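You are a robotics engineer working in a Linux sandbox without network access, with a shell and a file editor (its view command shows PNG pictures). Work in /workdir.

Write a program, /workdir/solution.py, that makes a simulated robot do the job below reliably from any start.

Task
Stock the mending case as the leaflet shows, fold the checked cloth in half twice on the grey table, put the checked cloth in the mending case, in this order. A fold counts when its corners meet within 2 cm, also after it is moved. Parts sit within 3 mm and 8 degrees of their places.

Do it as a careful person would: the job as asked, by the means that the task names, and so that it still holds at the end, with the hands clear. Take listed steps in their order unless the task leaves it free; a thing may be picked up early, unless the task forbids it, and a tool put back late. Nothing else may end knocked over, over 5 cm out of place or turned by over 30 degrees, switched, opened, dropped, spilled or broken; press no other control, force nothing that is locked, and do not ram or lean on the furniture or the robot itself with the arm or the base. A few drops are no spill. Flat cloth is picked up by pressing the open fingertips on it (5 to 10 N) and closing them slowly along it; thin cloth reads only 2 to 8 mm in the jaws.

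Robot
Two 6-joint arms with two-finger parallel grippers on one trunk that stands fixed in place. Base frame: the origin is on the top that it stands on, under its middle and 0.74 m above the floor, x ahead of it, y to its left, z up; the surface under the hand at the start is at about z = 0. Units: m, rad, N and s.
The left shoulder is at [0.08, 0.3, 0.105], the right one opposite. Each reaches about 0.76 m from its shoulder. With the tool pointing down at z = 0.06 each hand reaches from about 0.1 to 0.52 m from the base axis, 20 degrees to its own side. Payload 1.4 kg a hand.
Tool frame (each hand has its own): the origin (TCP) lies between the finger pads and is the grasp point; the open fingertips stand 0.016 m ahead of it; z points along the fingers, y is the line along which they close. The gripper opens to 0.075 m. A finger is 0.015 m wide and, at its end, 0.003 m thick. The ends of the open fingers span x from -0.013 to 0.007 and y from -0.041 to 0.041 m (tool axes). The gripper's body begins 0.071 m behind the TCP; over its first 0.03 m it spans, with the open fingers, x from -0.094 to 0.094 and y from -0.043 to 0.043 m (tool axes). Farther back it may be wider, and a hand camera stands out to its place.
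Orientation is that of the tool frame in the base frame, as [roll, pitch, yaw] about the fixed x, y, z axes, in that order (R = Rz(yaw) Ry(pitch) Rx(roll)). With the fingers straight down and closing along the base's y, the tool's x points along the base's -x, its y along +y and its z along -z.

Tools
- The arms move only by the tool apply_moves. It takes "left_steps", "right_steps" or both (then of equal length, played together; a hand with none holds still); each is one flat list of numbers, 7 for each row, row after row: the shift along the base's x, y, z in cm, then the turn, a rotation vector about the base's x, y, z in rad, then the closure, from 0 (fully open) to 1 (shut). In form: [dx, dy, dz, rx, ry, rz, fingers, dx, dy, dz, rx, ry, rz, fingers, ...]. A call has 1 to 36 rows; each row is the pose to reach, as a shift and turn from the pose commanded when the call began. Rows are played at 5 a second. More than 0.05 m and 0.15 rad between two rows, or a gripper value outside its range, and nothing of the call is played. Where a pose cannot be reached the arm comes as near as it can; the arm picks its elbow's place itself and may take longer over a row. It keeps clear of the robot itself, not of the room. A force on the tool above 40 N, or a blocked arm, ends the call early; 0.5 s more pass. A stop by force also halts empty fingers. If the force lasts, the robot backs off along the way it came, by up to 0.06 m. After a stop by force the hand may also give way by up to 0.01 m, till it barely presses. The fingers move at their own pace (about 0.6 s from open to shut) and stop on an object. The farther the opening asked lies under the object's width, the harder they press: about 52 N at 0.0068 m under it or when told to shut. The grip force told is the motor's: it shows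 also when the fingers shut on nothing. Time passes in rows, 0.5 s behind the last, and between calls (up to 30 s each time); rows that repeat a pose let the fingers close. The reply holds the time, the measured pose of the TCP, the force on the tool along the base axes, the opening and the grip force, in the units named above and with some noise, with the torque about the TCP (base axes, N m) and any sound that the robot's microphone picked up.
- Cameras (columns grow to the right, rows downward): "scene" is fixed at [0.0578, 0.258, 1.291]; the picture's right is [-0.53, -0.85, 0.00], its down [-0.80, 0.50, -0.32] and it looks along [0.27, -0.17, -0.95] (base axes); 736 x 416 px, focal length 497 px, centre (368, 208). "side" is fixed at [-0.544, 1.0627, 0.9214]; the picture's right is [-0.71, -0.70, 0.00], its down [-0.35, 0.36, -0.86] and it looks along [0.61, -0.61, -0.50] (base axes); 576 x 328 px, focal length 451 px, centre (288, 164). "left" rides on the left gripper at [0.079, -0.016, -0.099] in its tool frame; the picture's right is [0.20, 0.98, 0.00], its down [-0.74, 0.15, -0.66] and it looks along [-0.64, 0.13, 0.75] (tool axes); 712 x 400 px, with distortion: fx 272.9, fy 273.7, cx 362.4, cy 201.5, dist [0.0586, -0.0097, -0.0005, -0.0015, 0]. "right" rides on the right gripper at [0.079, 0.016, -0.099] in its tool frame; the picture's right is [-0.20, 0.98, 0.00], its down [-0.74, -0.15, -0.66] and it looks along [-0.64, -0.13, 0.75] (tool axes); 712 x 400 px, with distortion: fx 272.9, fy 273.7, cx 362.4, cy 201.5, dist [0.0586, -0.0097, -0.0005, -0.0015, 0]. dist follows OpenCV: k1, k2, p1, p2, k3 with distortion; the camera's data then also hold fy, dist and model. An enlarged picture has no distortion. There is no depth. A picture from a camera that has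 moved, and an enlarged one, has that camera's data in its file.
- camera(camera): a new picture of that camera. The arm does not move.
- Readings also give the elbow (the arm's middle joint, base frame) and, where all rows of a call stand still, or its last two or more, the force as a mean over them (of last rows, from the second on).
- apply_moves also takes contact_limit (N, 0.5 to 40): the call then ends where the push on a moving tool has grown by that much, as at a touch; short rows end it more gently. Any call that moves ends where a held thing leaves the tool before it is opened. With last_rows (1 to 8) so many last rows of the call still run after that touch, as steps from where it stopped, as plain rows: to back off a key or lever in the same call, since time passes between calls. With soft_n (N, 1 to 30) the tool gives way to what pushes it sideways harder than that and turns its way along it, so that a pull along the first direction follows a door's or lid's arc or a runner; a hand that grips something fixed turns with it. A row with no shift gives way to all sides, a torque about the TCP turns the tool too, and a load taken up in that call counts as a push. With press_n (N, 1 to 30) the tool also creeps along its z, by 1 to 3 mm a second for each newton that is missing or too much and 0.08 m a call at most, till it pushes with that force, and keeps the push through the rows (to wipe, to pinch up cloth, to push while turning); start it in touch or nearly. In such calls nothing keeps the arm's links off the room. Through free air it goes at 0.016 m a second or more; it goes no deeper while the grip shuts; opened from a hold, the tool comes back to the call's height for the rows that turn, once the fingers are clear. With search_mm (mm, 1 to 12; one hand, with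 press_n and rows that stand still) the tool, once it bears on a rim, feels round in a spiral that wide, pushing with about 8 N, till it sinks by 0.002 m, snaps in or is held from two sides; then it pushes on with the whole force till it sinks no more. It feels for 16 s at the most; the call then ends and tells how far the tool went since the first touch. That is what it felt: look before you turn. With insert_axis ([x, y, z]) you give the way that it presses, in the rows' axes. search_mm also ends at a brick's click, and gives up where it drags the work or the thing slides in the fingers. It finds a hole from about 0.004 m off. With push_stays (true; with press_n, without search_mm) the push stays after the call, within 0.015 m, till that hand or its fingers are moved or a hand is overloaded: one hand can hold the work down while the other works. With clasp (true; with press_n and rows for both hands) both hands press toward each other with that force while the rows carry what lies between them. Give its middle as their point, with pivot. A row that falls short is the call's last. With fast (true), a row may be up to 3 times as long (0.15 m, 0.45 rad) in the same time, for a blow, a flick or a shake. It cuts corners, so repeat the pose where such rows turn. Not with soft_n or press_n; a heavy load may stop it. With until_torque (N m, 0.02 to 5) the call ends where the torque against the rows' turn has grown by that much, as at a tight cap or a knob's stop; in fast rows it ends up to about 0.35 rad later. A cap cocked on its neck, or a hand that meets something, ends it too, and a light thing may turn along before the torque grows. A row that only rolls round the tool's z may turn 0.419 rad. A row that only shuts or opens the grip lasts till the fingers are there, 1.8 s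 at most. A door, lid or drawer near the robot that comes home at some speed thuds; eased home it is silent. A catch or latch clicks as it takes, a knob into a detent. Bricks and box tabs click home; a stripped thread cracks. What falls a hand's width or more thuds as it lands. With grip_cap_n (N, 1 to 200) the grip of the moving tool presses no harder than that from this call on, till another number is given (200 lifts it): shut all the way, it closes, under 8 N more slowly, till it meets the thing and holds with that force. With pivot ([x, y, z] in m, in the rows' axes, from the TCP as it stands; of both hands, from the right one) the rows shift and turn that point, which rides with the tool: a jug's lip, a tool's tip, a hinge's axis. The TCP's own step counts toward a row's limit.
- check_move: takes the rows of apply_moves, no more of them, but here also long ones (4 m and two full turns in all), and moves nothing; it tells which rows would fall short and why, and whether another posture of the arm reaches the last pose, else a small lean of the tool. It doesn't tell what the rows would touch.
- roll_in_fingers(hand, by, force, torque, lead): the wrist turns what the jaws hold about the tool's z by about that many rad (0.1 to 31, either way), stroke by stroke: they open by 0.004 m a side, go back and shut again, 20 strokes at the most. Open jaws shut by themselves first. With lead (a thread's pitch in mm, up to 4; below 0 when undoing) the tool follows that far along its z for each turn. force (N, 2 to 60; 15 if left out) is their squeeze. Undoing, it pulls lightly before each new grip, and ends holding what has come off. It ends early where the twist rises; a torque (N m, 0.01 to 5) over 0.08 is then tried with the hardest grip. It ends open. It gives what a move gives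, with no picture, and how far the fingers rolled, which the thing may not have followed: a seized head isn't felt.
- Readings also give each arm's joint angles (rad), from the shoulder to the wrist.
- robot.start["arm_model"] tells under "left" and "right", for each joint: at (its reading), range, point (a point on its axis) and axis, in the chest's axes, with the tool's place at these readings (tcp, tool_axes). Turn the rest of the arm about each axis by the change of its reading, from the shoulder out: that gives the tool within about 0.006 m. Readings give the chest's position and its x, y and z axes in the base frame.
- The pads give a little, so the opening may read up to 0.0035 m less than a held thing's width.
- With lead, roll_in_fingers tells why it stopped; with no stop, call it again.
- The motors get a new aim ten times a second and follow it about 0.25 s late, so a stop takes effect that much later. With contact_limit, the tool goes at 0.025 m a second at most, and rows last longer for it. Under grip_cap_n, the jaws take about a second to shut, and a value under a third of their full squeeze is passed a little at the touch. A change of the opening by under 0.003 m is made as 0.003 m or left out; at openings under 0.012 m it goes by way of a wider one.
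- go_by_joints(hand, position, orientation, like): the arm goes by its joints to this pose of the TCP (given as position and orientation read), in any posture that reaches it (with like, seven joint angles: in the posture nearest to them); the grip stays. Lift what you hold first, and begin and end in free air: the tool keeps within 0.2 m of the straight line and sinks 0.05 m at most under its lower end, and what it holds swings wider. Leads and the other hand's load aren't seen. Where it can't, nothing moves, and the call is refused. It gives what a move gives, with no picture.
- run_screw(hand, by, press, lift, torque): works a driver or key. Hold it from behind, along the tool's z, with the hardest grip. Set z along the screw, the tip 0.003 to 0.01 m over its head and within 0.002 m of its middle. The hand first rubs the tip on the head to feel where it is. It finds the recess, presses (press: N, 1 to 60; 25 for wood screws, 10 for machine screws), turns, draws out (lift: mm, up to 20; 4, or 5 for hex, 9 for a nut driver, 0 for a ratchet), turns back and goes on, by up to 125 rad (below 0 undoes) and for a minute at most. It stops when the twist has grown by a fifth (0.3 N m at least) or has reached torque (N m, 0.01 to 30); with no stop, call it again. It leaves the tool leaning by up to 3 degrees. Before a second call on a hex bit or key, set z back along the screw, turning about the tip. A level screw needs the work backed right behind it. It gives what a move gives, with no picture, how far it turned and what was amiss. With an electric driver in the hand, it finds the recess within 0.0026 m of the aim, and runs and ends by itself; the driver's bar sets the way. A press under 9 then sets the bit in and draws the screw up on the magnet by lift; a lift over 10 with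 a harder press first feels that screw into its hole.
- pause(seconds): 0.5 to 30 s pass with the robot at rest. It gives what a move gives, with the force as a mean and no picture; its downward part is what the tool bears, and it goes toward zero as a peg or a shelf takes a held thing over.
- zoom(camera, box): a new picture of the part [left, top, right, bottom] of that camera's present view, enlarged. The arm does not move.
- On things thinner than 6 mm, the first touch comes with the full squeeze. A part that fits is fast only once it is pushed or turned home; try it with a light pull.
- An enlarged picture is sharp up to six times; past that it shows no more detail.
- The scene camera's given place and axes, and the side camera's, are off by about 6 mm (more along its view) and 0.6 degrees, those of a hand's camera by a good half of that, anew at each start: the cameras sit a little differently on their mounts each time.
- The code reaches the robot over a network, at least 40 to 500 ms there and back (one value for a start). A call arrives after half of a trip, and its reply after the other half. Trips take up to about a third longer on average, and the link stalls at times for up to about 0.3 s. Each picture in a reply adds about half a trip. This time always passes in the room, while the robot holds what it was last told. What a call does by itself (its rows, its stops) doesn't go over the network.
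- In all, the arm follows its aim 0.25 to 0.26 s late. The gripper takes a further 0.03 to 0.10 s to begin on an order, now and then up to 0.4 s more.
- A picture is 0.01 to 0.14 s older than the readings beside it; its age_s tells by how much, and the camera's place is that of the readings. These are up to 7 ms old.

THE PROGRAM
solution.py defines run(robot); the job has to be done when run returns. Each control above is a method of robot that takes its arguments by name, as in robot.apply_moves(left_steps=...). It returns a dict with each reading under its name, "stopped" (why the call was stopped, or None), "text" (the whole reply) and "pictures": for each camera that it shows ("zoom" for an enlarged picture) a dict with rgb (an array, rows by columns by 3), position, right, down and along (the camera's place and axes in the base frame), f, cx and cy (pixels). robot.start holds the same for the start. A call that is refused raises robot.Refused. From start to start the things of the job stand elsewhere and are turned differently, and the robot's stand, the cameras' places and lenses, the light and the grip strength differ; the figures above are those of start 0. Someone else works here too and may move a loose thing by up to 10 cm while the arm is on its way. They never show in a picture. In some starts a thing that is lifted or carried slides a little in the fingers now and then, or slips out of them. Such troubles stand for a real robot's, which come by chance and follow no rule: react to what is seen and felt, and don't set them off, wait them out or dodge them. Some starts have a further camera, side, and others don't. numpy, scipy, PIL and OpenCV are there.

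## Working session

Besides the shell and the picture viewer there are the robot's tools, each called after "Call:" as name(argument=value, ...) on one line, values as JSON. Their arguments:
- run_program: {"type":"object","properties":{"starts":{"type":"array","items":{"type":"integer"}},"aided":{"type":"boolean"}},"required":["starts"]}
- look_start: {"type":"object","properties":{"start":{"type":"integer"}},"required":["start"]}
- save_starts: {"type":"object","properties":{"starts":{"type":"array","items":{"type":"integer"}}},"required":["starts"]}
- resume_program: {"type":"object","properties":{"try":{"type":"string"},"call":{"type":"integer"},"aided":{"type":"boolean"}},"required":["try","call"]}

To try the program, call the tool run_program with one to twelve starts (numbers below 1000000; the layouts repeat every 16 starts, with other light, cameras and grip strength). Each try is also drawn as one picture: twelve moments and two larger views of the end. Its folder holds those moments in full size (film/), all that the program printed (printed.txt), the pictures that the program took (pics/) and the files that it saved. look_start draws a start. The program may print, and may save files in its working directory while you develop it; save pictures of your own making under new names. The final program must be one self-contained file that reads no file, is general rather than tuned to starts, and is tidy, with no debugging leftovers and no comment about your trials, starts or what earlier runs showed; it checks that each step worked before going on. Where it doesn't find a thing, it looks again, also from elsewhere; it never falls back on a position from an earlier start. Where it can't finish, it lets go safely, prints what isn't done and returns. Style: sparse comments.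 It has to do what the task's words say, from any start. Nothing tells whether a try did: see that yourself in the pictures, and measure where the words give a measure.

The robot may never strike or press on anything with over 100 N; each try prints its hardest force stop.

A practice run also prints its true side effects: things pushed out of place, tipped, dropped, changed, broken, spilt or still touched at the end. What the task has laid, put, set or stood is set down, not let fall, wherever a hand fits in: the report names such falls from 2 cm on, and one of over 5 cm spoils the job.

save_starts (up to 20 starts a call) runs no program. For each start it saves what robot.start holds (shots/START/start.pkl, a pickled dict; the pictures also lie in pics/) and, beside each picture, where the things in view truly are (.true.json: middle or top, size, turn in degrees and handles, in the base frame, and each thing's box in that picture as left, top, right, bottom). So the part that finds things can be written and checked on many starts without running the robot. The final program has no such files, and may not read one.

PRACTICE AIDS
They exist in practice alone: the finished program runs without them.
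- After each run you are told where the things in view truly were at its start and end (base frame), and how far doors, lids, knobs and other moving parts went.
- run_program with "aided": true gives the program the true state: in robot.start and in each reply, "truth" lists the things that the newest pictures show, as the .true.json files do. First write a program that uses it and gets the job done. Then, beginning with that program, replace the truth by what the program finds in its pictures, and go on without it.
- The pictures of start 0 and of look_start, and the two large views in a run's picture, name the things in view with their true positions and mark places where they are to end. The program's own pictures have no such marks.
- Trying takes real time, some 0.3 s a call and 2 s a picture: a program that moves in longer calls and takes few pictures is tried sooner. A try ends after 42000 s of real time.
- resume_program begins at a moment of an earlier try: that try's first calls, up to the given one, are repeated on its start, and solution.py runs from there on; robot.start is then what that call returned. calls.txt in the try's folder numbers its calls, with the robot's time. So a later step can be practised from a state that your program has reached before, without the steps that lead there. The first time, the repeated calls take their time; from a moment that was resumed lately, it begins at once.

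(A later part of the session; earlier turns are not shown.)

Call:
run_program(starts=[0,2,6,9,13,29,45,61,77,93,109,125], aided=true)

```text
start 0: the program ran to its end; ended at 429 s after 224 calls; force stops 0; side effects: none; picture: runs/152_start0/film.png
truly, at the start (base frame, m): cotton spool middle [0.608, -0.289, 0.017], turned -85.0 degrees; cotton spool middle [0.57, -0.341, 0.017], turned -99.0 degrees; cotton spool middle [0.171, -0.197, 0.017], turned 55.0 degrees; cotton spool middle [0.337, -0.315, 0.017], turned 88.0 degrees; cotton spool middle [0.617, -0.213, 0.017], turned -111.0 degrees; pin pot middle [0.293, -0.381, 0.013], turned 149.0 degrees; thimble middle [0.333, -0.47, 0.011], turned -112.0 degrees; needle tube middle [0.398, -0.299, 0.031], turned 33.0 degrees; tape measure middle [0.475, -0.467, 0.008], turned -158.0 degrees; checked cloth middle [0.386, 0.232, 0.001], its own corners [[0.227, 0.417, 0.002], [0.205, 0.084, 0.001], [0.536, 0.055, 0.001], [0.559, 0.388, 0.001]], 100% lying open; grey table top [0.348, 0.08, 0.0], turned -90.0 degrees; mending case top [0.441, -0.142, 0.005], turned -90.0 degrees; mending case middle [0.398, -0.142, 0.017], turned -90.0 degrees; mending kit leaflet middle [0.647, 0.203, 0.143], turned -90.0 degrees
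truly, at the end (base frame, m): cotton spool middle [0.608, -0.289, 0.017], turned -85.0 degrees; cotton spool middle [0.57, -0.341, 0.017], turned -99.0 degrees; cotton spool middle [0.171, -0.197, 0.017], turned 55.0 degrees; cotton spool middle [0.337, -0.315, 0.017], turned 88.0 degrees; cotton spool middle [0.617, -0.213, 0.017], turned -111.0 degrees; pin pot middle [0.293, -0.381, 0.013], turned 149.0 degrees; needle tube middle [0.398, -0.299, 0.031], turned 33.0 degrees; tape measure middle [0.475, -0.467, 0.008], turned -158.0 degrees; checked cloth middle [0.347, 0.174, 0.006], its own corners [[0.288, 0.082, 0.011], [0.283, 0.083, 0.001], [0.28, 0.085, 0.002], [0.278, 0.089, 0.013]], 27% lying open; grey table top [0.348, 0.08, 0.0], turned -90.0 degrees; mending case top [0.441, -0.142, 0.005], turned -90.0 degrees; mending case middle [0.398, -0.142, 0.017], turned -90.0 degrees

start 2: the program ran to its end; ended at 305 s after 214 calls; force stops 0; side effects: none; picture: runs/152_start2/film.png
truly, at the start (base frame, m): cotton spool middle [0.306, -0.59, 0.017], turned 42.0 degrees; cotton spool middle [0.118, -0.582, 0.017], turned -128.0 degrees; cotton spool middle [0.396, -0.587, 0.017], turned -150.0 degrees; cotton spool middle [-0.015, -0.398, 0.017], turned 23.0 degrees; cotton spool middle [0.114, -0.524, 0.017], turned 66.0 degrees; pin pot middle [0.403, -0.642, 0.013], turned 72.0 degrees; thimble middle [0.24, -0.616, 0.011], turned 137.0 degrees; needle tube middle [0.537, -0.478, 0.031], turned -17.0 degrees; tape measure middle [0.127, -0.659, 0.008], turned 171.0 degrees; checked cloth middle [0.277, -0.04, 0.001], its own corners [[0.059, 0.07, 0.002], [0.166, -0.246, 0.001], [0.483, -0.146, 0.001], [0.377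, 0.17, 0.001]], 100% lying open; grey table top [0.298, -0.17, 0.0], turned -90.0 degrees; mending case top [0.391, -0.392, 0.005], turned -90.0 degrees; mending case middle [0.348, -0.392, 0.017], turned -90.0 degrees; mending kit leaflet middle [0.613, -0.023, 0.143], turned -88.0 degrees
truly, at the end (base frame, m): cotton spool middle [0.306, -0.59, 0.017], turned 42.0 degrees; cotton spool middle [0.118, -0.582, 0.017], turned -128.0 degrees; cotton spool middle [0.396, -0.587, 0.017], turned -150.0 degrees; cotton spool middle [-0.015, -0.398, 0.017], turned 23.0 degrees; cotton spool middle [0.114, -0.524, 0.017], turned 66.0 degrees; pin pot middle [0.403, -0.642, 0.013], turned 72.0 degrees; thimble middle [0.24, -0.616, 0.011], turned 137.0 degrees; needle tube middle [0.537, -0.478, 0.031], turned -17.0 degrees; tape measure middle [0.127, -0.659, 0.008], turned 171.0 degrees; checked cloth middle [0.338, 0.023, 0.006], its own corners [[0.278, -0.059, 0.008], [0.269, -0.068, 0.001], [0.264, -0.069, 0.003], [0.284, -0.071, 0.011]], 28% lying open; grey table top [0.298, -0.17, 0.0], turned -90.0 degrees; mending case top [0.391, -0.392, 0.005], turned -90.0 degrees; mending case middle [0.348, -0.392, 0.017], turned -90.0 degrees; mending kit leaflet middle [0.613, -0.023, 0.143], turned -88.0 degrees

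start 6: the program ran to its end; ended at 348 s after 254 calls; force stops 0; side effects: none; picture: runs/152_start6/film.png
truly, at the start (base frame, m): cotton spool middle [0.381, -0.362, 0.017], turned -148.0 degrees; cotton spool middle [0.199, -0.219, 0.017], turned 176.0 degrees; cotton spool middle [0.358, -0.48, 0.017], turned -150.0 degrees; cotton spool middle [0.137, -0.377, 0.017], turned 28.0 degrees; cotton spool middle [0.444, -0.449, 0.017], turned 179.0 degrees; pin pot middle [0.237, -0.303, 0.013], turned 19.0 degrees; thimble middle [0.129, -0.243, 0.011], turned -41.0 degrees; needle tube middle [0.496, -0.3, 0.031], turned -67.0 degrees; tape measure middle [0.555, -0.318, 0.008], turned -37.0 degrees; checked cloth middle [0.4, 0.235, 0.001], its own corners [[0.222, 0.401, 0.002], [0.237, 0.067, 0.001], [0.569, 0.076, 0.001], [0.554, 0.409, 0.001]], 100% lying open; grey table top [0.348, 0.08, 0.0], turned -90.0 degrees; mending case top [0.441, -0.142, 0.005], turned -90.0 degrees; mending case middle [0.398, -0.142, 0.017], turned -90.0 degrees; mending kit leaflet middle [0.666, 0.253, 0.143], turned -89.0 degrees
truly, at the end (base frame, m): cotton spool middle [0.381, -0.362, 0.017], turned -148.0 degrees; cotton spool middle [0.199, -0.219, 0.017], turned 176.0 degrees; cotton spool middle [0.358, -0.48, 0.017], turned -150.0 degrees; cotton spool middle [0.137, -0.377, 0.017], turned 28.0 degrees; pin pot middle [0.237, -0.303, 0.013], turned 19.0 degrees; thimble middle [0.129, -0.243, 0.011], turned -41.0 degrees; needle tube middle [0.496, -0.3, 0.031], turned -67.0 degrees; tape measure middle [0.555, -0.318, 0.008], turned -37.0 degrees; checked cloth middle [0.334, 0.161, 0.008], its own corners [[0.364, 0.234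, 0.021], [0.267, 0.068, 0.001], [0.261, 0.073, 0.001], [0.258, 0.076, 0.018]], 27% lying open; grey table top [0.348, 0.08, 0.0], turned -90.0 degrees; mending case top [0.441, -0.142, 0.005], turned -90.0 degrees; mending case middle [0.398, -0.142, 0.017], turned -90.0 degrees

start 9: the program ran to its end; ended at 352 s after 211 calls; force stops 0; side effects: none; picture: runs/152_start9/film.png
truly, at the start (base frame, m): cotton spool middle [0.367, -0.557, 0.017], turned -92.0 degrees; cotton spool middle [0.422, -0.606, 0.017], turned 103.0 degrees; cotton spool middle [0.454, -0.67, 0.017], turned 170.0 degrees; cotton spool middle [0.14, -0.508, 0.017], turned 2.0 degrees; cotton spool middle [0.188, -0.489, 0.017], turned 12.0 degrees; pin pot middle [0.661, -0.443, 0.013], turned 84.0 degrees; thimble middle [0.395, -0.515, 0.011], turned 91.0 degrees; needle tube middle [0.45, -0.559, 0.031], turned -173.0 degrees; tape measure middle [0.298, -0.525, 0.008], turned -175.0 degrees; checked cloth middle [0.336, 0.042, 0.001], its own corners [[0.105, 0.118, 0.002], [0.256, -0.179, 0.001], [0.555, -0.034, 0.001], [0.404, 0.264, 0.001]], 100% lying open; grey table top [0.348, -0.12, 0.0], turned -90.0 degrees; mending case top [0.441, -0.342, 0.005], turned -90.0 degrees; mending kit leaflet middle [0.66, 0.069, 0.143], turned -92.0 degrees; mending case middle [0.398, -0.342, 0.017], turned -90.0 degrees
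truly, at the end (base frame, m): cotton spool middle [0.367, -0.557, 0.017], turned -92.0 degrees; cotton spool middle [0.422, -0.606, 0.017], turned 103.0 degrees; cotton spool middle [0.454, -0.67, 0.017], turned 170.0 degrees; cotton spool middle [0.14, -0.508, 0.017], turned 2.0 degrees; cotton spool middle [0.188, -0.489, 0.017], turned 12.0 degrees; pin pot middle [0.661, -0.443, 0.013], turned 84.0 degrees; thimble middle [0.395, -0.515, 0.011], turned 91.0 degrees; needle tube middle [0.45, -0.559, 0.031], turned -173.0 degrees; tape measure middle [0.298, -0.525, 0.008], turned -175.0 degrees; checked cloth middle [0.349, 0.051, 0.004], its own corners [[0.299, -0.042, 0.007], [0.285, -0.033, 0.001], [0.289, -0.045, 0.001], [0.288, -0.05, 0.002]], 28% lying open; grey table top [0.348, -0.12, 0.0], turned -90.0 degrees; mending case top [0.441, -0.342, 0.005], turned -90.0 degrees; mending case middle [0.398, -0.342, 0.017], turned -90.0 degrees

start 13: the program ran to its end; ended at 309 s after 203 calls; force stops 0; side effects: none; picture: runs/152_start13/film.png
truly, at the start (base frame, m): cotton spool middle [0.056, -0.473, 0.017], turned -27.0 degrees; cotton spool middle [0.288, -0.62, 0.017], turned 107.0 degrees; cotton spool middle [0.468, -0.498, 0.017], turned 150.0 degrees; cotton spool middle [0.14, -0.47, 0.017], turned 128.0 degrees; cotton spool middle [0.198, -0.545, 0.017], turned -156.0 degrees; pin pot middle [0.396, -0.567, 0.013], turned 113.0 degrees; thimble middle [0.585, -0.343, 0.011], turned 150.0 degrees; needle tube middle [0.487, -0.581, 0.031], turned -117.0 degrees; tape measure middle [0.256, -0.475, 0.008], turned 70.0 degrees; checked cloth middle [0.334, 0.066, 0.001], its own corners [[0.168, 0.244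, 0.002], [0.159, -0.089, 0.001], [0.491, -0.105, 0.001], [0.5, 0.229, 0.001]], 100% lying open; grey table top [0.298, -0.07, 0.0], turned -90.0 degrees; mending case top [0.391, -0.292, 0.005], turned -90.0 degrees; mending kit leaflet middle [0.613, 0.055, 0.143], turned -87.0 degrees
truly, at the end (base frame, m): cotton spool middle [0.056, -0.473, 0.017], turned -27.0 degrees; cotton spool middle [0.288, -0.62, 0.017], turned 107.0 degrees; cotton spool middle [0.468, -0.498, 0.017], turned 150.0 degrees; cotton spool middle [0.198, -0.545, 0.017], turned -156.0 degrees; pin pot middle [0.396, -0.567, 0.013], turned 113.0 degrees; thimble middle [0.585, -0.343, 0.011], turned 150.0 degrees; needle tube middle [0.487, -0.581, 0.031], turned -117.0 degrees; tape measure middle [0.256, -0.475, 0.008], turned 70.0 degrees; checked cloth middle [0.344, 0.09, 0.005], its own corners [[0.27, 0.009, 0.013], [0.268, 0.008, 0.001], [0.264, 0.007, 0.002], [0.268, 0.01, 0.011]], 28% lying open; grey table top [0.298, -0.07, 0.0], turned -90.0 degrees; mending case top [0.391, -0.292, 0.005], turned -90.0 degrees; mending case middle [0.348, -0.292, 0.017], turned -90.0 degrees; mending kit leaflet middle [0.613, 0.055, 0.143], turned -87.0 degrees

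start 29: the program ran to its end; ended at 293 s after 199 calls; force stops 0; side effects: none; picture: runs/152_start29/film.png
truly, at the start (base frame, m): cotton spool middle [0.056, -0.473, 0.017], turned -27.0 degrees; cotton spool middle [0.288, -0.62, 0.017], turned 107.0 degrees; cotton spool middle [0.468, -0.498, 0.017], turned 150.0 degrees; cotton spool middle [0.14, -0.47, 0.017], turned 128.0 degrees; cotton spool middle [0.198, -0.545, 0.017], turned -156.0 degrees; pin pot middle [0.396, -0.567, 0.013], turned 113.0 degrees; thimble middle [0.585, -0.343, 0.011], turned 150.0 degrees; needle tube middle [0.487, -0.581, 0.031], turned -117.0 degrees; tape measure middle [0.256, -0.475, 0.008], turned 70.0 degrees; checked cloth middle [0.334, 0.066, 0.001], its own corners [[0.168, 0.244, 0.002], [0.159, -0.089, 0.001], [0.491, -0.105, 0.001], [0.5, 0.229, 0.001]], 100% lying open; grey table top [0.298, -0.07, 0.0], turned -90.0 degrees; mending case top [0.391, -0.292, 0.005], turned -90.0 degrees; mending kit leaflet middle [0.613, 0.055, 0.143], turned -87.0 degrees
truly, at the end (base frame, m): cotton spool middle [0.056, -0.473, 0.017], turned -27.0 degrees; cotton spool middle [0.288, -0.62, 0.017], turned 107.0 degrees; cotton spool middle [0.468, -0.498, 0.017], turned 150.0 degrees; cotton spool middle [0.14, -0.47, 0.017], turned 128.0 degrees; cotton spool middle [0.198, -0.545, 0.017], turned -156.0 degrees; pin pot middle [0.396, -0.567, 0.013], turned 113.0 degrees; thimble middle [0.585, -0.343, 0.011], turned 150.0 degrees; needle tube middle [0.487, -0.581, 0.031], turned -117.0 degrees; tape measure middle [0.256, -0.475, 0.008], turned 70.0 degrees; checked cloth middle [0.337, 0.087, 0.006], its own corners [[0.27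, 0.007, 0.013], [0.268, -0.004, 0.001], [0.26, -0.001, 0.002], [0.275, -0.004, 0.009]], 28% lying open; grey table top [0.298, -0.07, 0.0], turned -90.0 degrees; mending case top [0.391, -0.292, 0.005], turned -90.0 degrees; mending case middle [0.348, -0.292, 0.017], turned -90.0 degrees; mending kit leaflet middle [0.613, 0.055, 0.143], turned -87.0 degrees

start 45: the program ran to its end; ended at 297 s after 203 calls; force stops 0; side effects: none; picture: runs/152_start45/film.png
truly, at the start (base frame, m): cotton spool middle [0.056, -0.473, 0.017], turned -27.0 degrees; cotton spool middle [0.288, -0.62, 0.017], turned 107.0 degrees; cotton spool middle [0.468, -0.498, 0.017], turned 150.0 degrees; cotton spool middle [0.14, -0.47, 0.017], turned 128.0 degrees; cotton spool middle [0.198, -0.545, 0.017], turned -156.0 degrees; pin pot middle [0.396, -0.567, 0.013], turned 113.0 degrees; thimble middle [0.585, -0.343, 0.011], turned 150.0 degrees; needle tube middle [0.487, -0.581, 0.031], turned -117.0 degrees; tape measure middle [0.256, -0.475, 0.008], turned 70.0 degrees; checked cloth middle [0.334, 0.066, 0.001], its own corners [[0.168, 0.244, 0.002], [0.159, -0.089, 0.001], [0.491, -0.105, 0.001], [0.5, 0.229, 0.001]], 100% lying open; grey table top [0.298, -0.07, 0.0], turned -90.0 degrees; mending case top [0.391, -0.292, 0.005], turned -90.0 degrees; mending kit leaflet middle [0.613, 0.055, 0.143], turned -87.0 degrees
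truly, at the end (base frame, m): cotton spool middle [0.056, -0.473, 0.017], turned -27.0 degrees; cotton spool middle [0.288, -0.62, 0.017], turned 107.0 degrees; cotton spool middle [0.468, -0.498, 0.017], turned 150.0 degrees; pin pot middle [0.396, -0.567, 0.013], turned 113.0 degrees; thimble middle [0.585, -0.343, 0.011], turned 150.0 degrees; needle tube middle [0.487, -0.581, 0.031], turned -117.0 degrees; tape measure middle [0.256, -0.475, 0.008], turned 70.0 degrees; checked cloth middle [0.339, 0.106, 0.008], its own corners [[0.33, 0.019, 0.01], [0.296, -0.001, 0.001], [0.292, -0.001, 0.002], [0.293, 0.005, 0.007]], 29% lying open; grey table top [0.298, -0.07, 0.0], turned -90.0 degrees; mending case top [0.391, -0.292, 0.005], turned -90.0 degrees; mending case middle [0.348, -0.292, 0.017], turned -90.0 degrees; mending kit leaflet middle [0.613, 0.055, 0.143], turned -87.0 degrees

start 61: the program ran to its end; ended at 299 s after 202 calls; force stops 0; side effects: none; picture: runs/152_start61/film.png
truly, at the start (base frame, m): cotton spool middle [0.056, -0.473, 0.017], turned -27.0 degrees; cotton spool middle [0.288, -0.62, 0.017], turned 107.0 degrees; cotton spool middle [0.468, -0.498, 0.017], turned 150.0 degrees; cotton spool middle [0.14, -0.47, 0.017], turned 128.0 degrees; cotton spool middle [0.198, -0.545, 0.017], turned -156.0 degrees; pin pot middle [0.396, -0.567, 0.013], turned 113.0 degrees; thimble middle [0.585, -0.343, 0.011], turned 150.0 degrees; needle tube middle [0.487, -0.581, 0.031], turned -117.0 degrees; tape measure middle [0.256, -0.475, 0.008], turned 70.0 degrees; checked cloth middle [0.334, 0.066, 0.001], its own corners [[0.168, 0.244, 0.002], [0.159, -0.089, 0.001], [0.491, -0.105, 0.001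], [0.5, 0.229, 0.001]], 100% lying open; grey table top [0.298, -0.07, 0.0], turned -90.0 degrees; mending case top [0.391, -0.292, 0.005], turned -90.0 degrees; mending kit leaflet middle [0.613, 0.055, 0.143], turned -87.0 degrees
truly, at the end (base frame, m): cotton spool middle [0.056, -0.473, 0.017], turned -27.0 degrees; cotton spool middle [0.288, -0.62, 0.017], turned 107.0 degrees; cotton spool middle [0.468, -0.498, 0.017], turned 150.0 degrees; cotton spool middle [0.14, -0.47, 0.017], turned 128.0 degrees; cotton spool middle [0.198, -0.545, 0.017], turned -156.0 degrees; pin pot middle [0.396, -0.567, 0.013], turned 113.0 degrees; thimble middle [0.585, -0.343, 0.011], turned 150.0 degrees; needle tube middle [0.487, -0.581, 0.031], turned -117.0 degrees; tape measure middle [0.256, -0.475, 0.008], turned 70.0 degrees; checked cloth middle [0.358, 0.099, 0.006], its own corners [[0.319, 0.004, 0.016], [0.305, -0.002, 0.001], [0.298, 0.001, 0.001], [0.321, 0.005, 0.013]], 27% lying open; grey table top [0.298, -0.07, 0.0], turned -90.0 degrees; mending case top [0.391, -0.292, 0.005], turned -90.0 degrees; mending case middle [0.348, -0.292, 0.017], turned -90.0 degrees; mending kit leaflet middle [0.613, 0.055, 0.143], turned -87.0 degrees

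start 77: the program ran to its end; ended at 278 s after 200 calls; force stops 0; side effects: none; picture: runs/152_start77/film.png
truly, at the start (base frame, m): cotton spool middle [0.056, -0.473, 0.017], turned -27.0 degrees; cotton spool middle [0.288, -0.62, 0.017], turned 107.0 degrees; cotton spool middle [0.468, -0.498, 0.017], turned 150.0 degrees; cotton spool middle [0.14, -0.47, 0.017], turned 128.0 degrees; cotton spool middle [0.198, -0.545, 0.017], turned -156.0 degrees; pin pot middle [0.396, -0.567, 0.013], turned 113.0 degrees; thimble middle [0.585, -0.343, 0.011], turned 150.0 degrees; needle tube middle [0.487, -0.581, 0.031], turned -117.0 degrees; tape measure middle [0.256, -0.475, 0.008], turned 70.0 degrees; checked cloth middle [0.334, 0.066, 0.001], its own corners [[0.168, 0.244, 0.002], [0.159, -0.089, 0.001], [0.491, -0.105, 0.001], [0.5, 0.229, 0.001]], 100% lying open; grey table top [0.298, -0.07, 0.0], turned -90.0 degrees; mending case top [0.391, -0.292, 0.005], turned -90.0 degrees; mending kit leaflet middle [0.613, 0.055, 0.143], turned -87.0 degrees
truly, at the end (base frame, m): cotton spool middle [0.056, -0.473, 0.017], turned -27.0 degrees; cotton spool middle [0.288, -0.62, 0.017], turned 107.0 degrees; cotton spool middle [0.468, -0.498, 0.017], turned 150.0 degrees; cotton spool middle [0.198, -0.545, 0.017], turned -156.0 degrees; pin pot middle [0.396, -0.567, 0.013], turned 113.0 degrees; thimble middle [0.585, -0.343, 0.011], turned 150.0 degrees; needle tube middle [0.487, -0.581, 0.031], turned -117.0 degrees; tape measure middle [0.256, -0.475, 0.008], turned 70.0 degrees; checked cloth middle [0.337, 0.091, 0.005], its own corners [[0.278, -0.003, 0.011], [0.279, -0.004, 0.001], [0.273, -0.005, 0.003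], [0.285, -0.004, 0.011]], 27% lying open; grey table top [0.298, -0.07, 0.0], turned -90.0 degrees; mending case top [0.391, -0.292, 0.005], turned -90.0 degrees; mending case middle [0.348, -0.292, 0.017], turned -90.0 degrees; mending kit leaflet middle [0.613, 0.055, 0.143], turned -87.0 degrees

start 93: the program ran to its end; ended at 291 s after 205 calls; force stops 0; side effects: none; picture: runs/152_start93/film.png
truly, at the start (base frame, m): cotton spool middle [0.056, -0.473, 0.017], turned -27.0 degrees; cotton spool middle [0.288, -0.62, 0.017], turned 107.0 degrees; cotton spool middle [0.468, -0.498, 0.017], turned 150.0 degrees; cotton spool middle [0.14, -0.47, 0.017], turned 128.0 degrees; cotton spool middle [0.198, -0.545, 0.017], turned -156.0 degrees; pin pot middle [0.396, -0.567, 0.013], turned 113.0 degrees; thimble middle [0.585, -0.343, 0.011], turned 150.0 degrees; needle tube middle [0.487, -0.581, 0.031], turned -117.0 degrees; tape measure middle [0.256, -0.475, 0.008], turned 70.0 degrees; checked cloth middle [0.334, 0.066, 0.001], its own corners [[0.168, 0.244, 0.002], [0.159, -0.089, 0.001], [0.491, -0.105, 0.001], [0.5, 0.229, 0.001]], 100% lying open; grey table top [0.298, -0.07, 0.0], turned -90.0 degrees; mending case top [0.391, -0.292, 0.005], turned -90.0 degrees; mending kit leaflet middle [0.613, 0.055, 0.143], turned -87.0 degrees
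truly, at the end (base frame, m): cotton spool middle [0.056, -0.473, 0.017], turned -27.0 degrees; cotton spool middle [0.288, -0.62, 0.017], turned 107.0 degrees; cotton spool middle [0.468, -0.498, 0.017], turned 150.0 degrees; cotton spool middle [0.14, -0.47, 0.017], turned 128.0 degrees; cotton spool middle [0.198, -0.545, 0.017], turned -156.0 degrees; pin pot middle [0.396, -0.567, 0.013], turned 113.0 degrees; thimble middle [0.585, -0.343, 0.011], turned 150.0 degrees; needle tube middle [0.487, -0.581, 0.031], turned -117.0 degrees; tape measure middle [0.256, -0.475, 0.008], turned 70.0 degrees; checked cloth middle [0.343, 0.077, 0.005], its own corners [[0.275, -0.01, 0.01], [0.284, -0.014, 0.001], [0.272, -0.015, 0.002], [0.283, -0.016, 0.015]], 28% lying open; grey table top [0.298, -0.07, 0.0], turned -90.0 degrees; mending case top [0.391, -0.292, 0.005], turned -90.0 degrees; mending case middle [0.348, -0.292, 0.017], turned -90.0 degrees; mending kit leaflet middle [0.613, 0.055, 0.143], turned -87.0 degrees

start 109: the program ran to its end; ended at 279 s after 200 calls; force stops 0; side effects: none; picture: runs/152_start109/film.png
truly, at the start (base frame, m): cotton spool middle [0.056, -0.473, 0.017], turned -27.0 degrees; cotton spool middle [0.288, -0.62, 0.017], turned 107.0 degrees; cotton spool middle [0.468, -0.498, 0.017], turned 150.0 degrees; cotton spool middle [0.14, -0.47, 0.017], turned 128.0 degrees; cotton spool middle [0.198, -0.545, 0.017], turned -156.0 degrees; pin pot middle [0.396, -0.567, 0.013], turned 113.0 degrees; thimble middle [0.585, -0.343, 0.011], turned 150.0 degrees; needle tube middle [0.487, -0.581, 0.031], turned -117.0 degrees; tape measure middle [0.256, -0.475, 0.008], turned 70.0 degrees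; checked cloth middle [0.334, 0.066, 0.001], its own corners [[0.168, 0.244, 0.002], [0.159, -0.089, 0.001], [0.491, -0.105, 0.001], [0.5, 0.229, 0.001]], 100% lying open; grey table top [0.298, -0.07, 0.0], turned -90.0 degrees; mending case top [0.391, -0.292, 0.005], turned -90.0 degrees; mending kit leaflet middle [0.613, 0.055, 0.143], turned -87.0 degrees
truly, at the end (base frame, m): cotton spool middle [0.056, -0.473, 0.017], turned -27.0 degrees; cotton spool middle [0.288, -0.62, 0.017], turned 107.0 degrees; cotton spool middle [0.468, -0.498, 0.017], turned 150.0 degrees; cotton spool middle [0.14, -0.47, 0.017], turned 128.0 degrees; cotton spool middle [0.198, -0.545, 0.017], turned -156.0 degrees; pin pot middle [0.396, -0.567, 0.013], turned 113.0 degrees; thimble middle [0.585, -0.343, 0.011], turned 150.0 degrees; needle tube middle [0.487, -0.581, 0.031], turned -117.0 degrees; tape measure middle [0.256, -0.475, 0.008], turned 70.0 degrees; checked cloth middle [0.344, 0.09, 0.004], its own corners [[0.29, 0.003, 0.013], [0.28, -0.002, 0.001], [0.279, -0.008, 0.001], [0.282, -0.002, 0.016]], 28% lying open; grey table top [0.298, -0.07, 0.0], turned -90.0 degrees; mending case top [0.391, -0.292, 0.005], turned -90.0 degrees; mending case middle [0.348, -0.292, 0.017], turned -90.0 degrees; mending kit leaflet middle [0.613, 0.055, 0.143], turned -87.0 degrees

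start 125: the program ran to its end; ended at 229 s after 165 calls; force stops 0; side effects: none; picture: runs/152_start125/film.png
truly, at the start (base frame, m): cotton spool middle [0.056, -0.473, 0.017], turned -27.0 degrees; cotton spool middle [0.288, -0.62, 0.017], turned 107.0 degrees; cotton spool middle [0.468, -0.498, 0.017], turned 150.0 degrees; cotton spool middle [0.14, -0.47, 0.017], turned 128.0 degrees; cotton spool middle [0.198, -0.545, 0.017], turned -156.0 degrees; pin pot middle [0.396, -0.567, 0.013], turned 113.0 degrees; thimble middle [0.585, -0.343, 0.011], turned 150.0 degrees; needle tube middle [0.487, -0.581, 0.031], turned -117.0 degrees; tape measure middle [0.256, -0.475, 0.008], turned 70.0 degrees; checked cloth middle [0.334, 0.066, 0.001], its own corners [[0.168, 0.244, 0.002], [0.159, -0.089, 0.001], [0.491, -0.105, 0.001], [0.5, 0.229, 0.001]], 100% lying open; grey table top [0.298, -0.07, 0.0], turned -90.0 degrees; mending case top [0.391, -0.292, 0.005], turned -90.0 degrees; mending kit leaflet middle [0.613, 0.055, 0.143], turned -87.0 degrees; mending case middle [0.348, -0.292, 0.017], turned -90.0 degrees
truly, at the end (base frame, m): cotton spool middle [0.056, -0.473, 0.017], turned -27.0 degrees; cotton spool middle [0.288, -0.62, 0.017], turned 107.0 degrees; cotton spool middle [0.468, -0.498, 0.017], turned 150.0 degrees; cotton spool middle [0.14, -0.47, 0.017], turned 128.0 degrees; cotton spool middle [0.198, -0.545, 0.017], turned -156.0 degrees; pin pot middle [0.396, -0.567, 0.013], turned 113.0 degrees; thimble middle [0.585, -0.343, 0.011], turned 150.0 degrees; needle tube middle [0.487, -0.581, 0.031], turned -117.0 degrees; tape measure middle [0.256, -0.475, 0.008], turned 70.0 degrees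; checked cloth middle [0.364, 0.078, 0.006], its own corners [[0.458, 0.12, 0.009], [0.254, -0.012, 0.001], [0.252, -0.016, 0.001], [0.375, 0.037, 0.003]], 35% lying open; grey table top [0.298, -0.07, 0.0], turned -90.0 degrees; mending case top [0.391, -0.292, 0.005], turned -90.0 degrees; mending case middle [0.348, -0.292, 0.017], turned -90.0 degrees; mending kit leaflet middle [0.613, 0.055, 0.143], turned -87.0 degrees
```

```bash
cd /workdir && python3 f11.py 152; grep -h -E "TROUBLE|CRASH" runs/152*/log.txt | cut -c1-150; grep -c " GAP" runs/152*/log.txt | grep -v :2
```

```text
152/2 dp 28,15 in 26,32 tip -16,6 g 2.0 2.8 sz 7,11 L 36 > 12,10,6 18,-2,9 M 21
152/61 dp 28,16 in 22,22 tip -13,6 g 2.1 1.8 sz -3,-1 L 24 > 18,4,15 20,6,12 M 26
152/45 dp 29,16 in 28,30 tip -10,9 g 2.6 1.4 sz -1,16 L 26 > 36,20,8 -1,6,6 M 43
152/0 dp 30,19 in 25,22 tip -9,5 g 7.7 2.6 sz 3,-1 L 34 > 6,-2,10 -4,5,12 M 14
152/29 dp 30,16 in 25,28 tip -15,7 g 2.6 1.8 sz -3,9 L 38 > 6,10,12 11,-2,8 M 16
152/109 dp 30,19 in 28,22 tip -11,4 g 3.0 2.5 sz -2,11 L 18 > 10,8,12 2,3,15 M 19
152/93 dp 30,17 in 25,31 tip -14,11 g 2.7 3.4 sz 2,11 L 20 > -3,4,8 5,-2,14 M 17
152/13 dp 31,20 in 27,28 tip -13,7 g 2.8 2.2 sz 7,18 L 26 > 4,2,12 2,2,10 M 12
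152/77 dp 32,18 in 24,24 tip -15,8 g 3.5 2.9 sz 7,14 L 28 > 2,2,9 9,0,9 M 14
146 207s  TROUBLE stopped in row 7 (right hand): the held thing left the tool; the commanded pose is now the measured one [('persist', 2434), ('fold_t
157 223s  TROUBLE the cloth does not lie flat and square [('persist', 2434), ('fold_twice', 2288)]
160 225s  TROUBLE the cloth does not lie flat and square [('persist', 2434), ('fold_twice', 2288)]
163 227s  TROUBLE the cloth does not lie flat and square [('persist', 2434), ('fold_twice', 2288)]
165 228s  CRASH Trouble('the cloth does not lie flat and square') [('run', 2594), ('persist', 2439), ('persist', 2434), ('fold_twice', 2288)]
runs/152_start9/log.txt:3
```

```bash
cd /workdir; for s in 6 125 9; do sed -n '/STATE ready2/,$p' runs/152_start$s/log.txt | grep -E "now (pressed|shut)|GAP|held" | cut -d' ' -f4- ; done; python3 t79.py right pressed,shut .085 6 152/0 152/13 152/77 152/2 152/29 152/93 152/6 152/45 152/109 152/9 152/61 152/125
```

```text
now pressed 467,60,1 135,38,1 127,49,3 453,58,2 | 440,200,2 458,87,2
now shut 452,62,1 140,39,1 134,48,3 454,65,2 | 429,198,3 444,94,3
GAP 3.0 2.0
held r3:28,1,4 gaps 2.7 2.0
now pressed 468,-11,1 135,-31,1 130,-32,2 454,-15,5 | 441,130,1 461,12,3
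now shut 465,-6,1 141,-29,1 137,-30,2 459,-7,17 | 428,127,2 451,13,3
GAP 3.0 1.5
move l 8  [363.5 156.1  67.6] F [-0.1, 0.3, -0.7] gap 0.003 7.2 stopped in row 7 (right hand): the held thing left the tool; the commanded pose is now the measured one
move r 8  [363.3  19.9  64.5] F [-0.1, 0.1, 0.7] gap 0.0 39.8 stopped in row 7 (right hand): the held thing left the tool; the commanded pose is now the measured one
TROUBLE stopped in row 7 (right hand): the held thing left the tool; the commanded pose is now the measured one [('persist', 2434), ('fold_twice', 2289), ('fold', 2281), ('make', 2110), ('go', 1920), ('carry', 1270), ('play', 1261)]
now pressed 466,-46,1 134,-67,1 125,-56,3 450,-51,1 | 438,95,0 458,-22,2
now shut 462,-38,0 143,-67,1 141,-64,3 459,-39,17 | 425,93,1 449,-20,4
GAP 2.9 0.2
now pressed 470,-36,2 143,-67,1 141,-64,3 463,-42,14 | 425,94,6 460,-19,3
now shut 451,-27,5 143,-67,1 141,-64,3 457,-41,20 | 425,94,6 449,-18,3
GAP 2.7 2.7
held r0:9,-0,11 r3:11,0,-12 gaps 2.7 2.7
```

View /workdir/v/a.png

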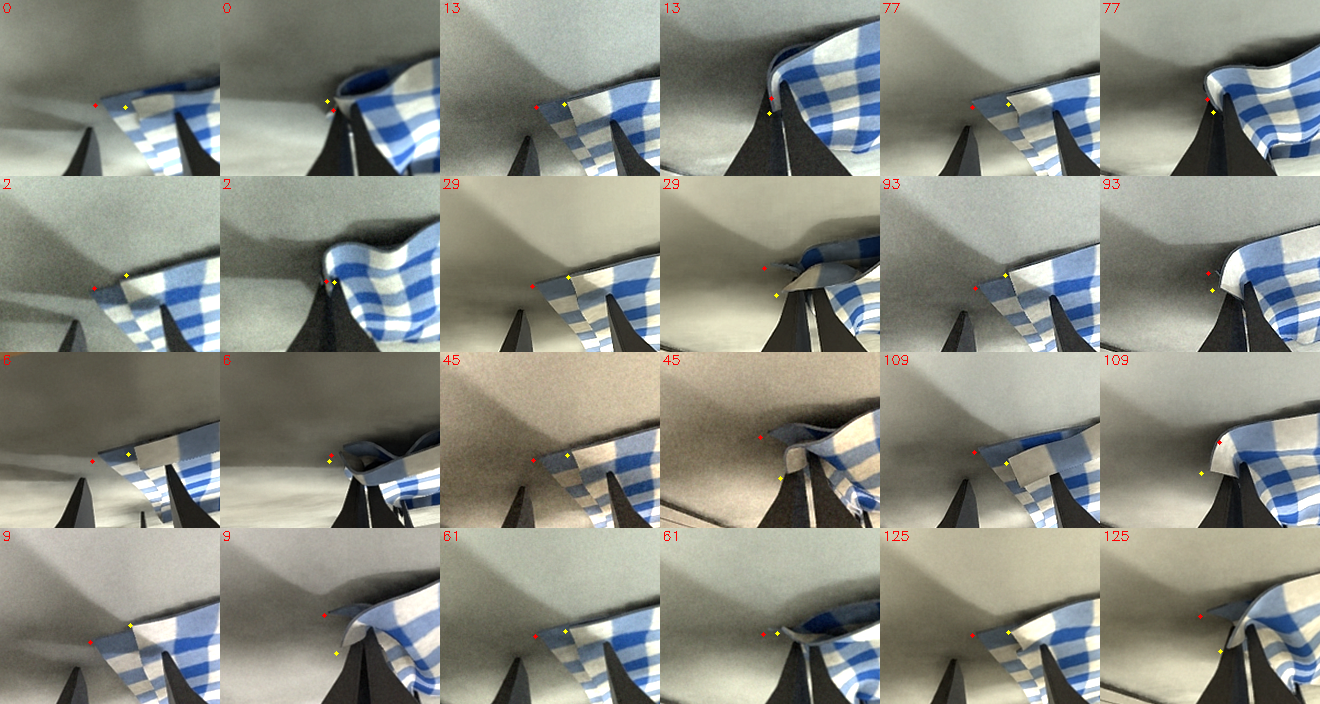

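```bash
cd /workdir && cat > e.py <<'E'
from ed import *
sub('7_cloth.py',"            arms = [arm for arm in self.arms if arm.gap < 1.3 * LAYER]\n","            arms = [arm for arm, layers in zip(self.arms, self.CAUGHT) if arm.gap < (layers - .15 * attempt) * LAYER]\n")
sub('7_cloth.py',"    SHORT, SKEW, ALONG = .017, .019, .009\n","    CAUGHT, SHORT, SKEW, ALONG = (1.3, 1.3), .017, .019, .009\n")
sub('7_cloth.py',"    TILT, HALF, LANDING = .35, .164, -.028\n","    CAUGHT, TILT, HALF, LANDING = (1.3, 2), .35, .164, -.028\n")
sub('7_cloth.py',"(.028, .029), (.031, .027)","(.028, .029), (.03, .0285)")
E
python3 e.py; cat > x/var.py <<'E'
_S=[0,2,6,9,13,29,45,61,77,93,109,125]
VAR={n:dict(INSETS=(.028,(.029,.033)[i%2]), look=1, stow=1) for i,n in enumerate(_S)}
E
python3 bx.py x/var.py x/c19.py
cat >> f11.py <<'E'
if len(sys.argv)>2:
  for r in D['run']:
    t=open(f'runs/{r}/log.txt').read(); t=t[t.index('STATE fold2'):]
    print(r[9:],' '.join(f'{a[:2]}{b}' for a,b in re.findall(r'cloth (\w+) .*max (\d+)',t)),re.findall(r'@\S+ (.*) \| max',t)[-1:],'gap',re.findall(r'GAP (\S+)',t))
E
```

```text
2595 lines
```

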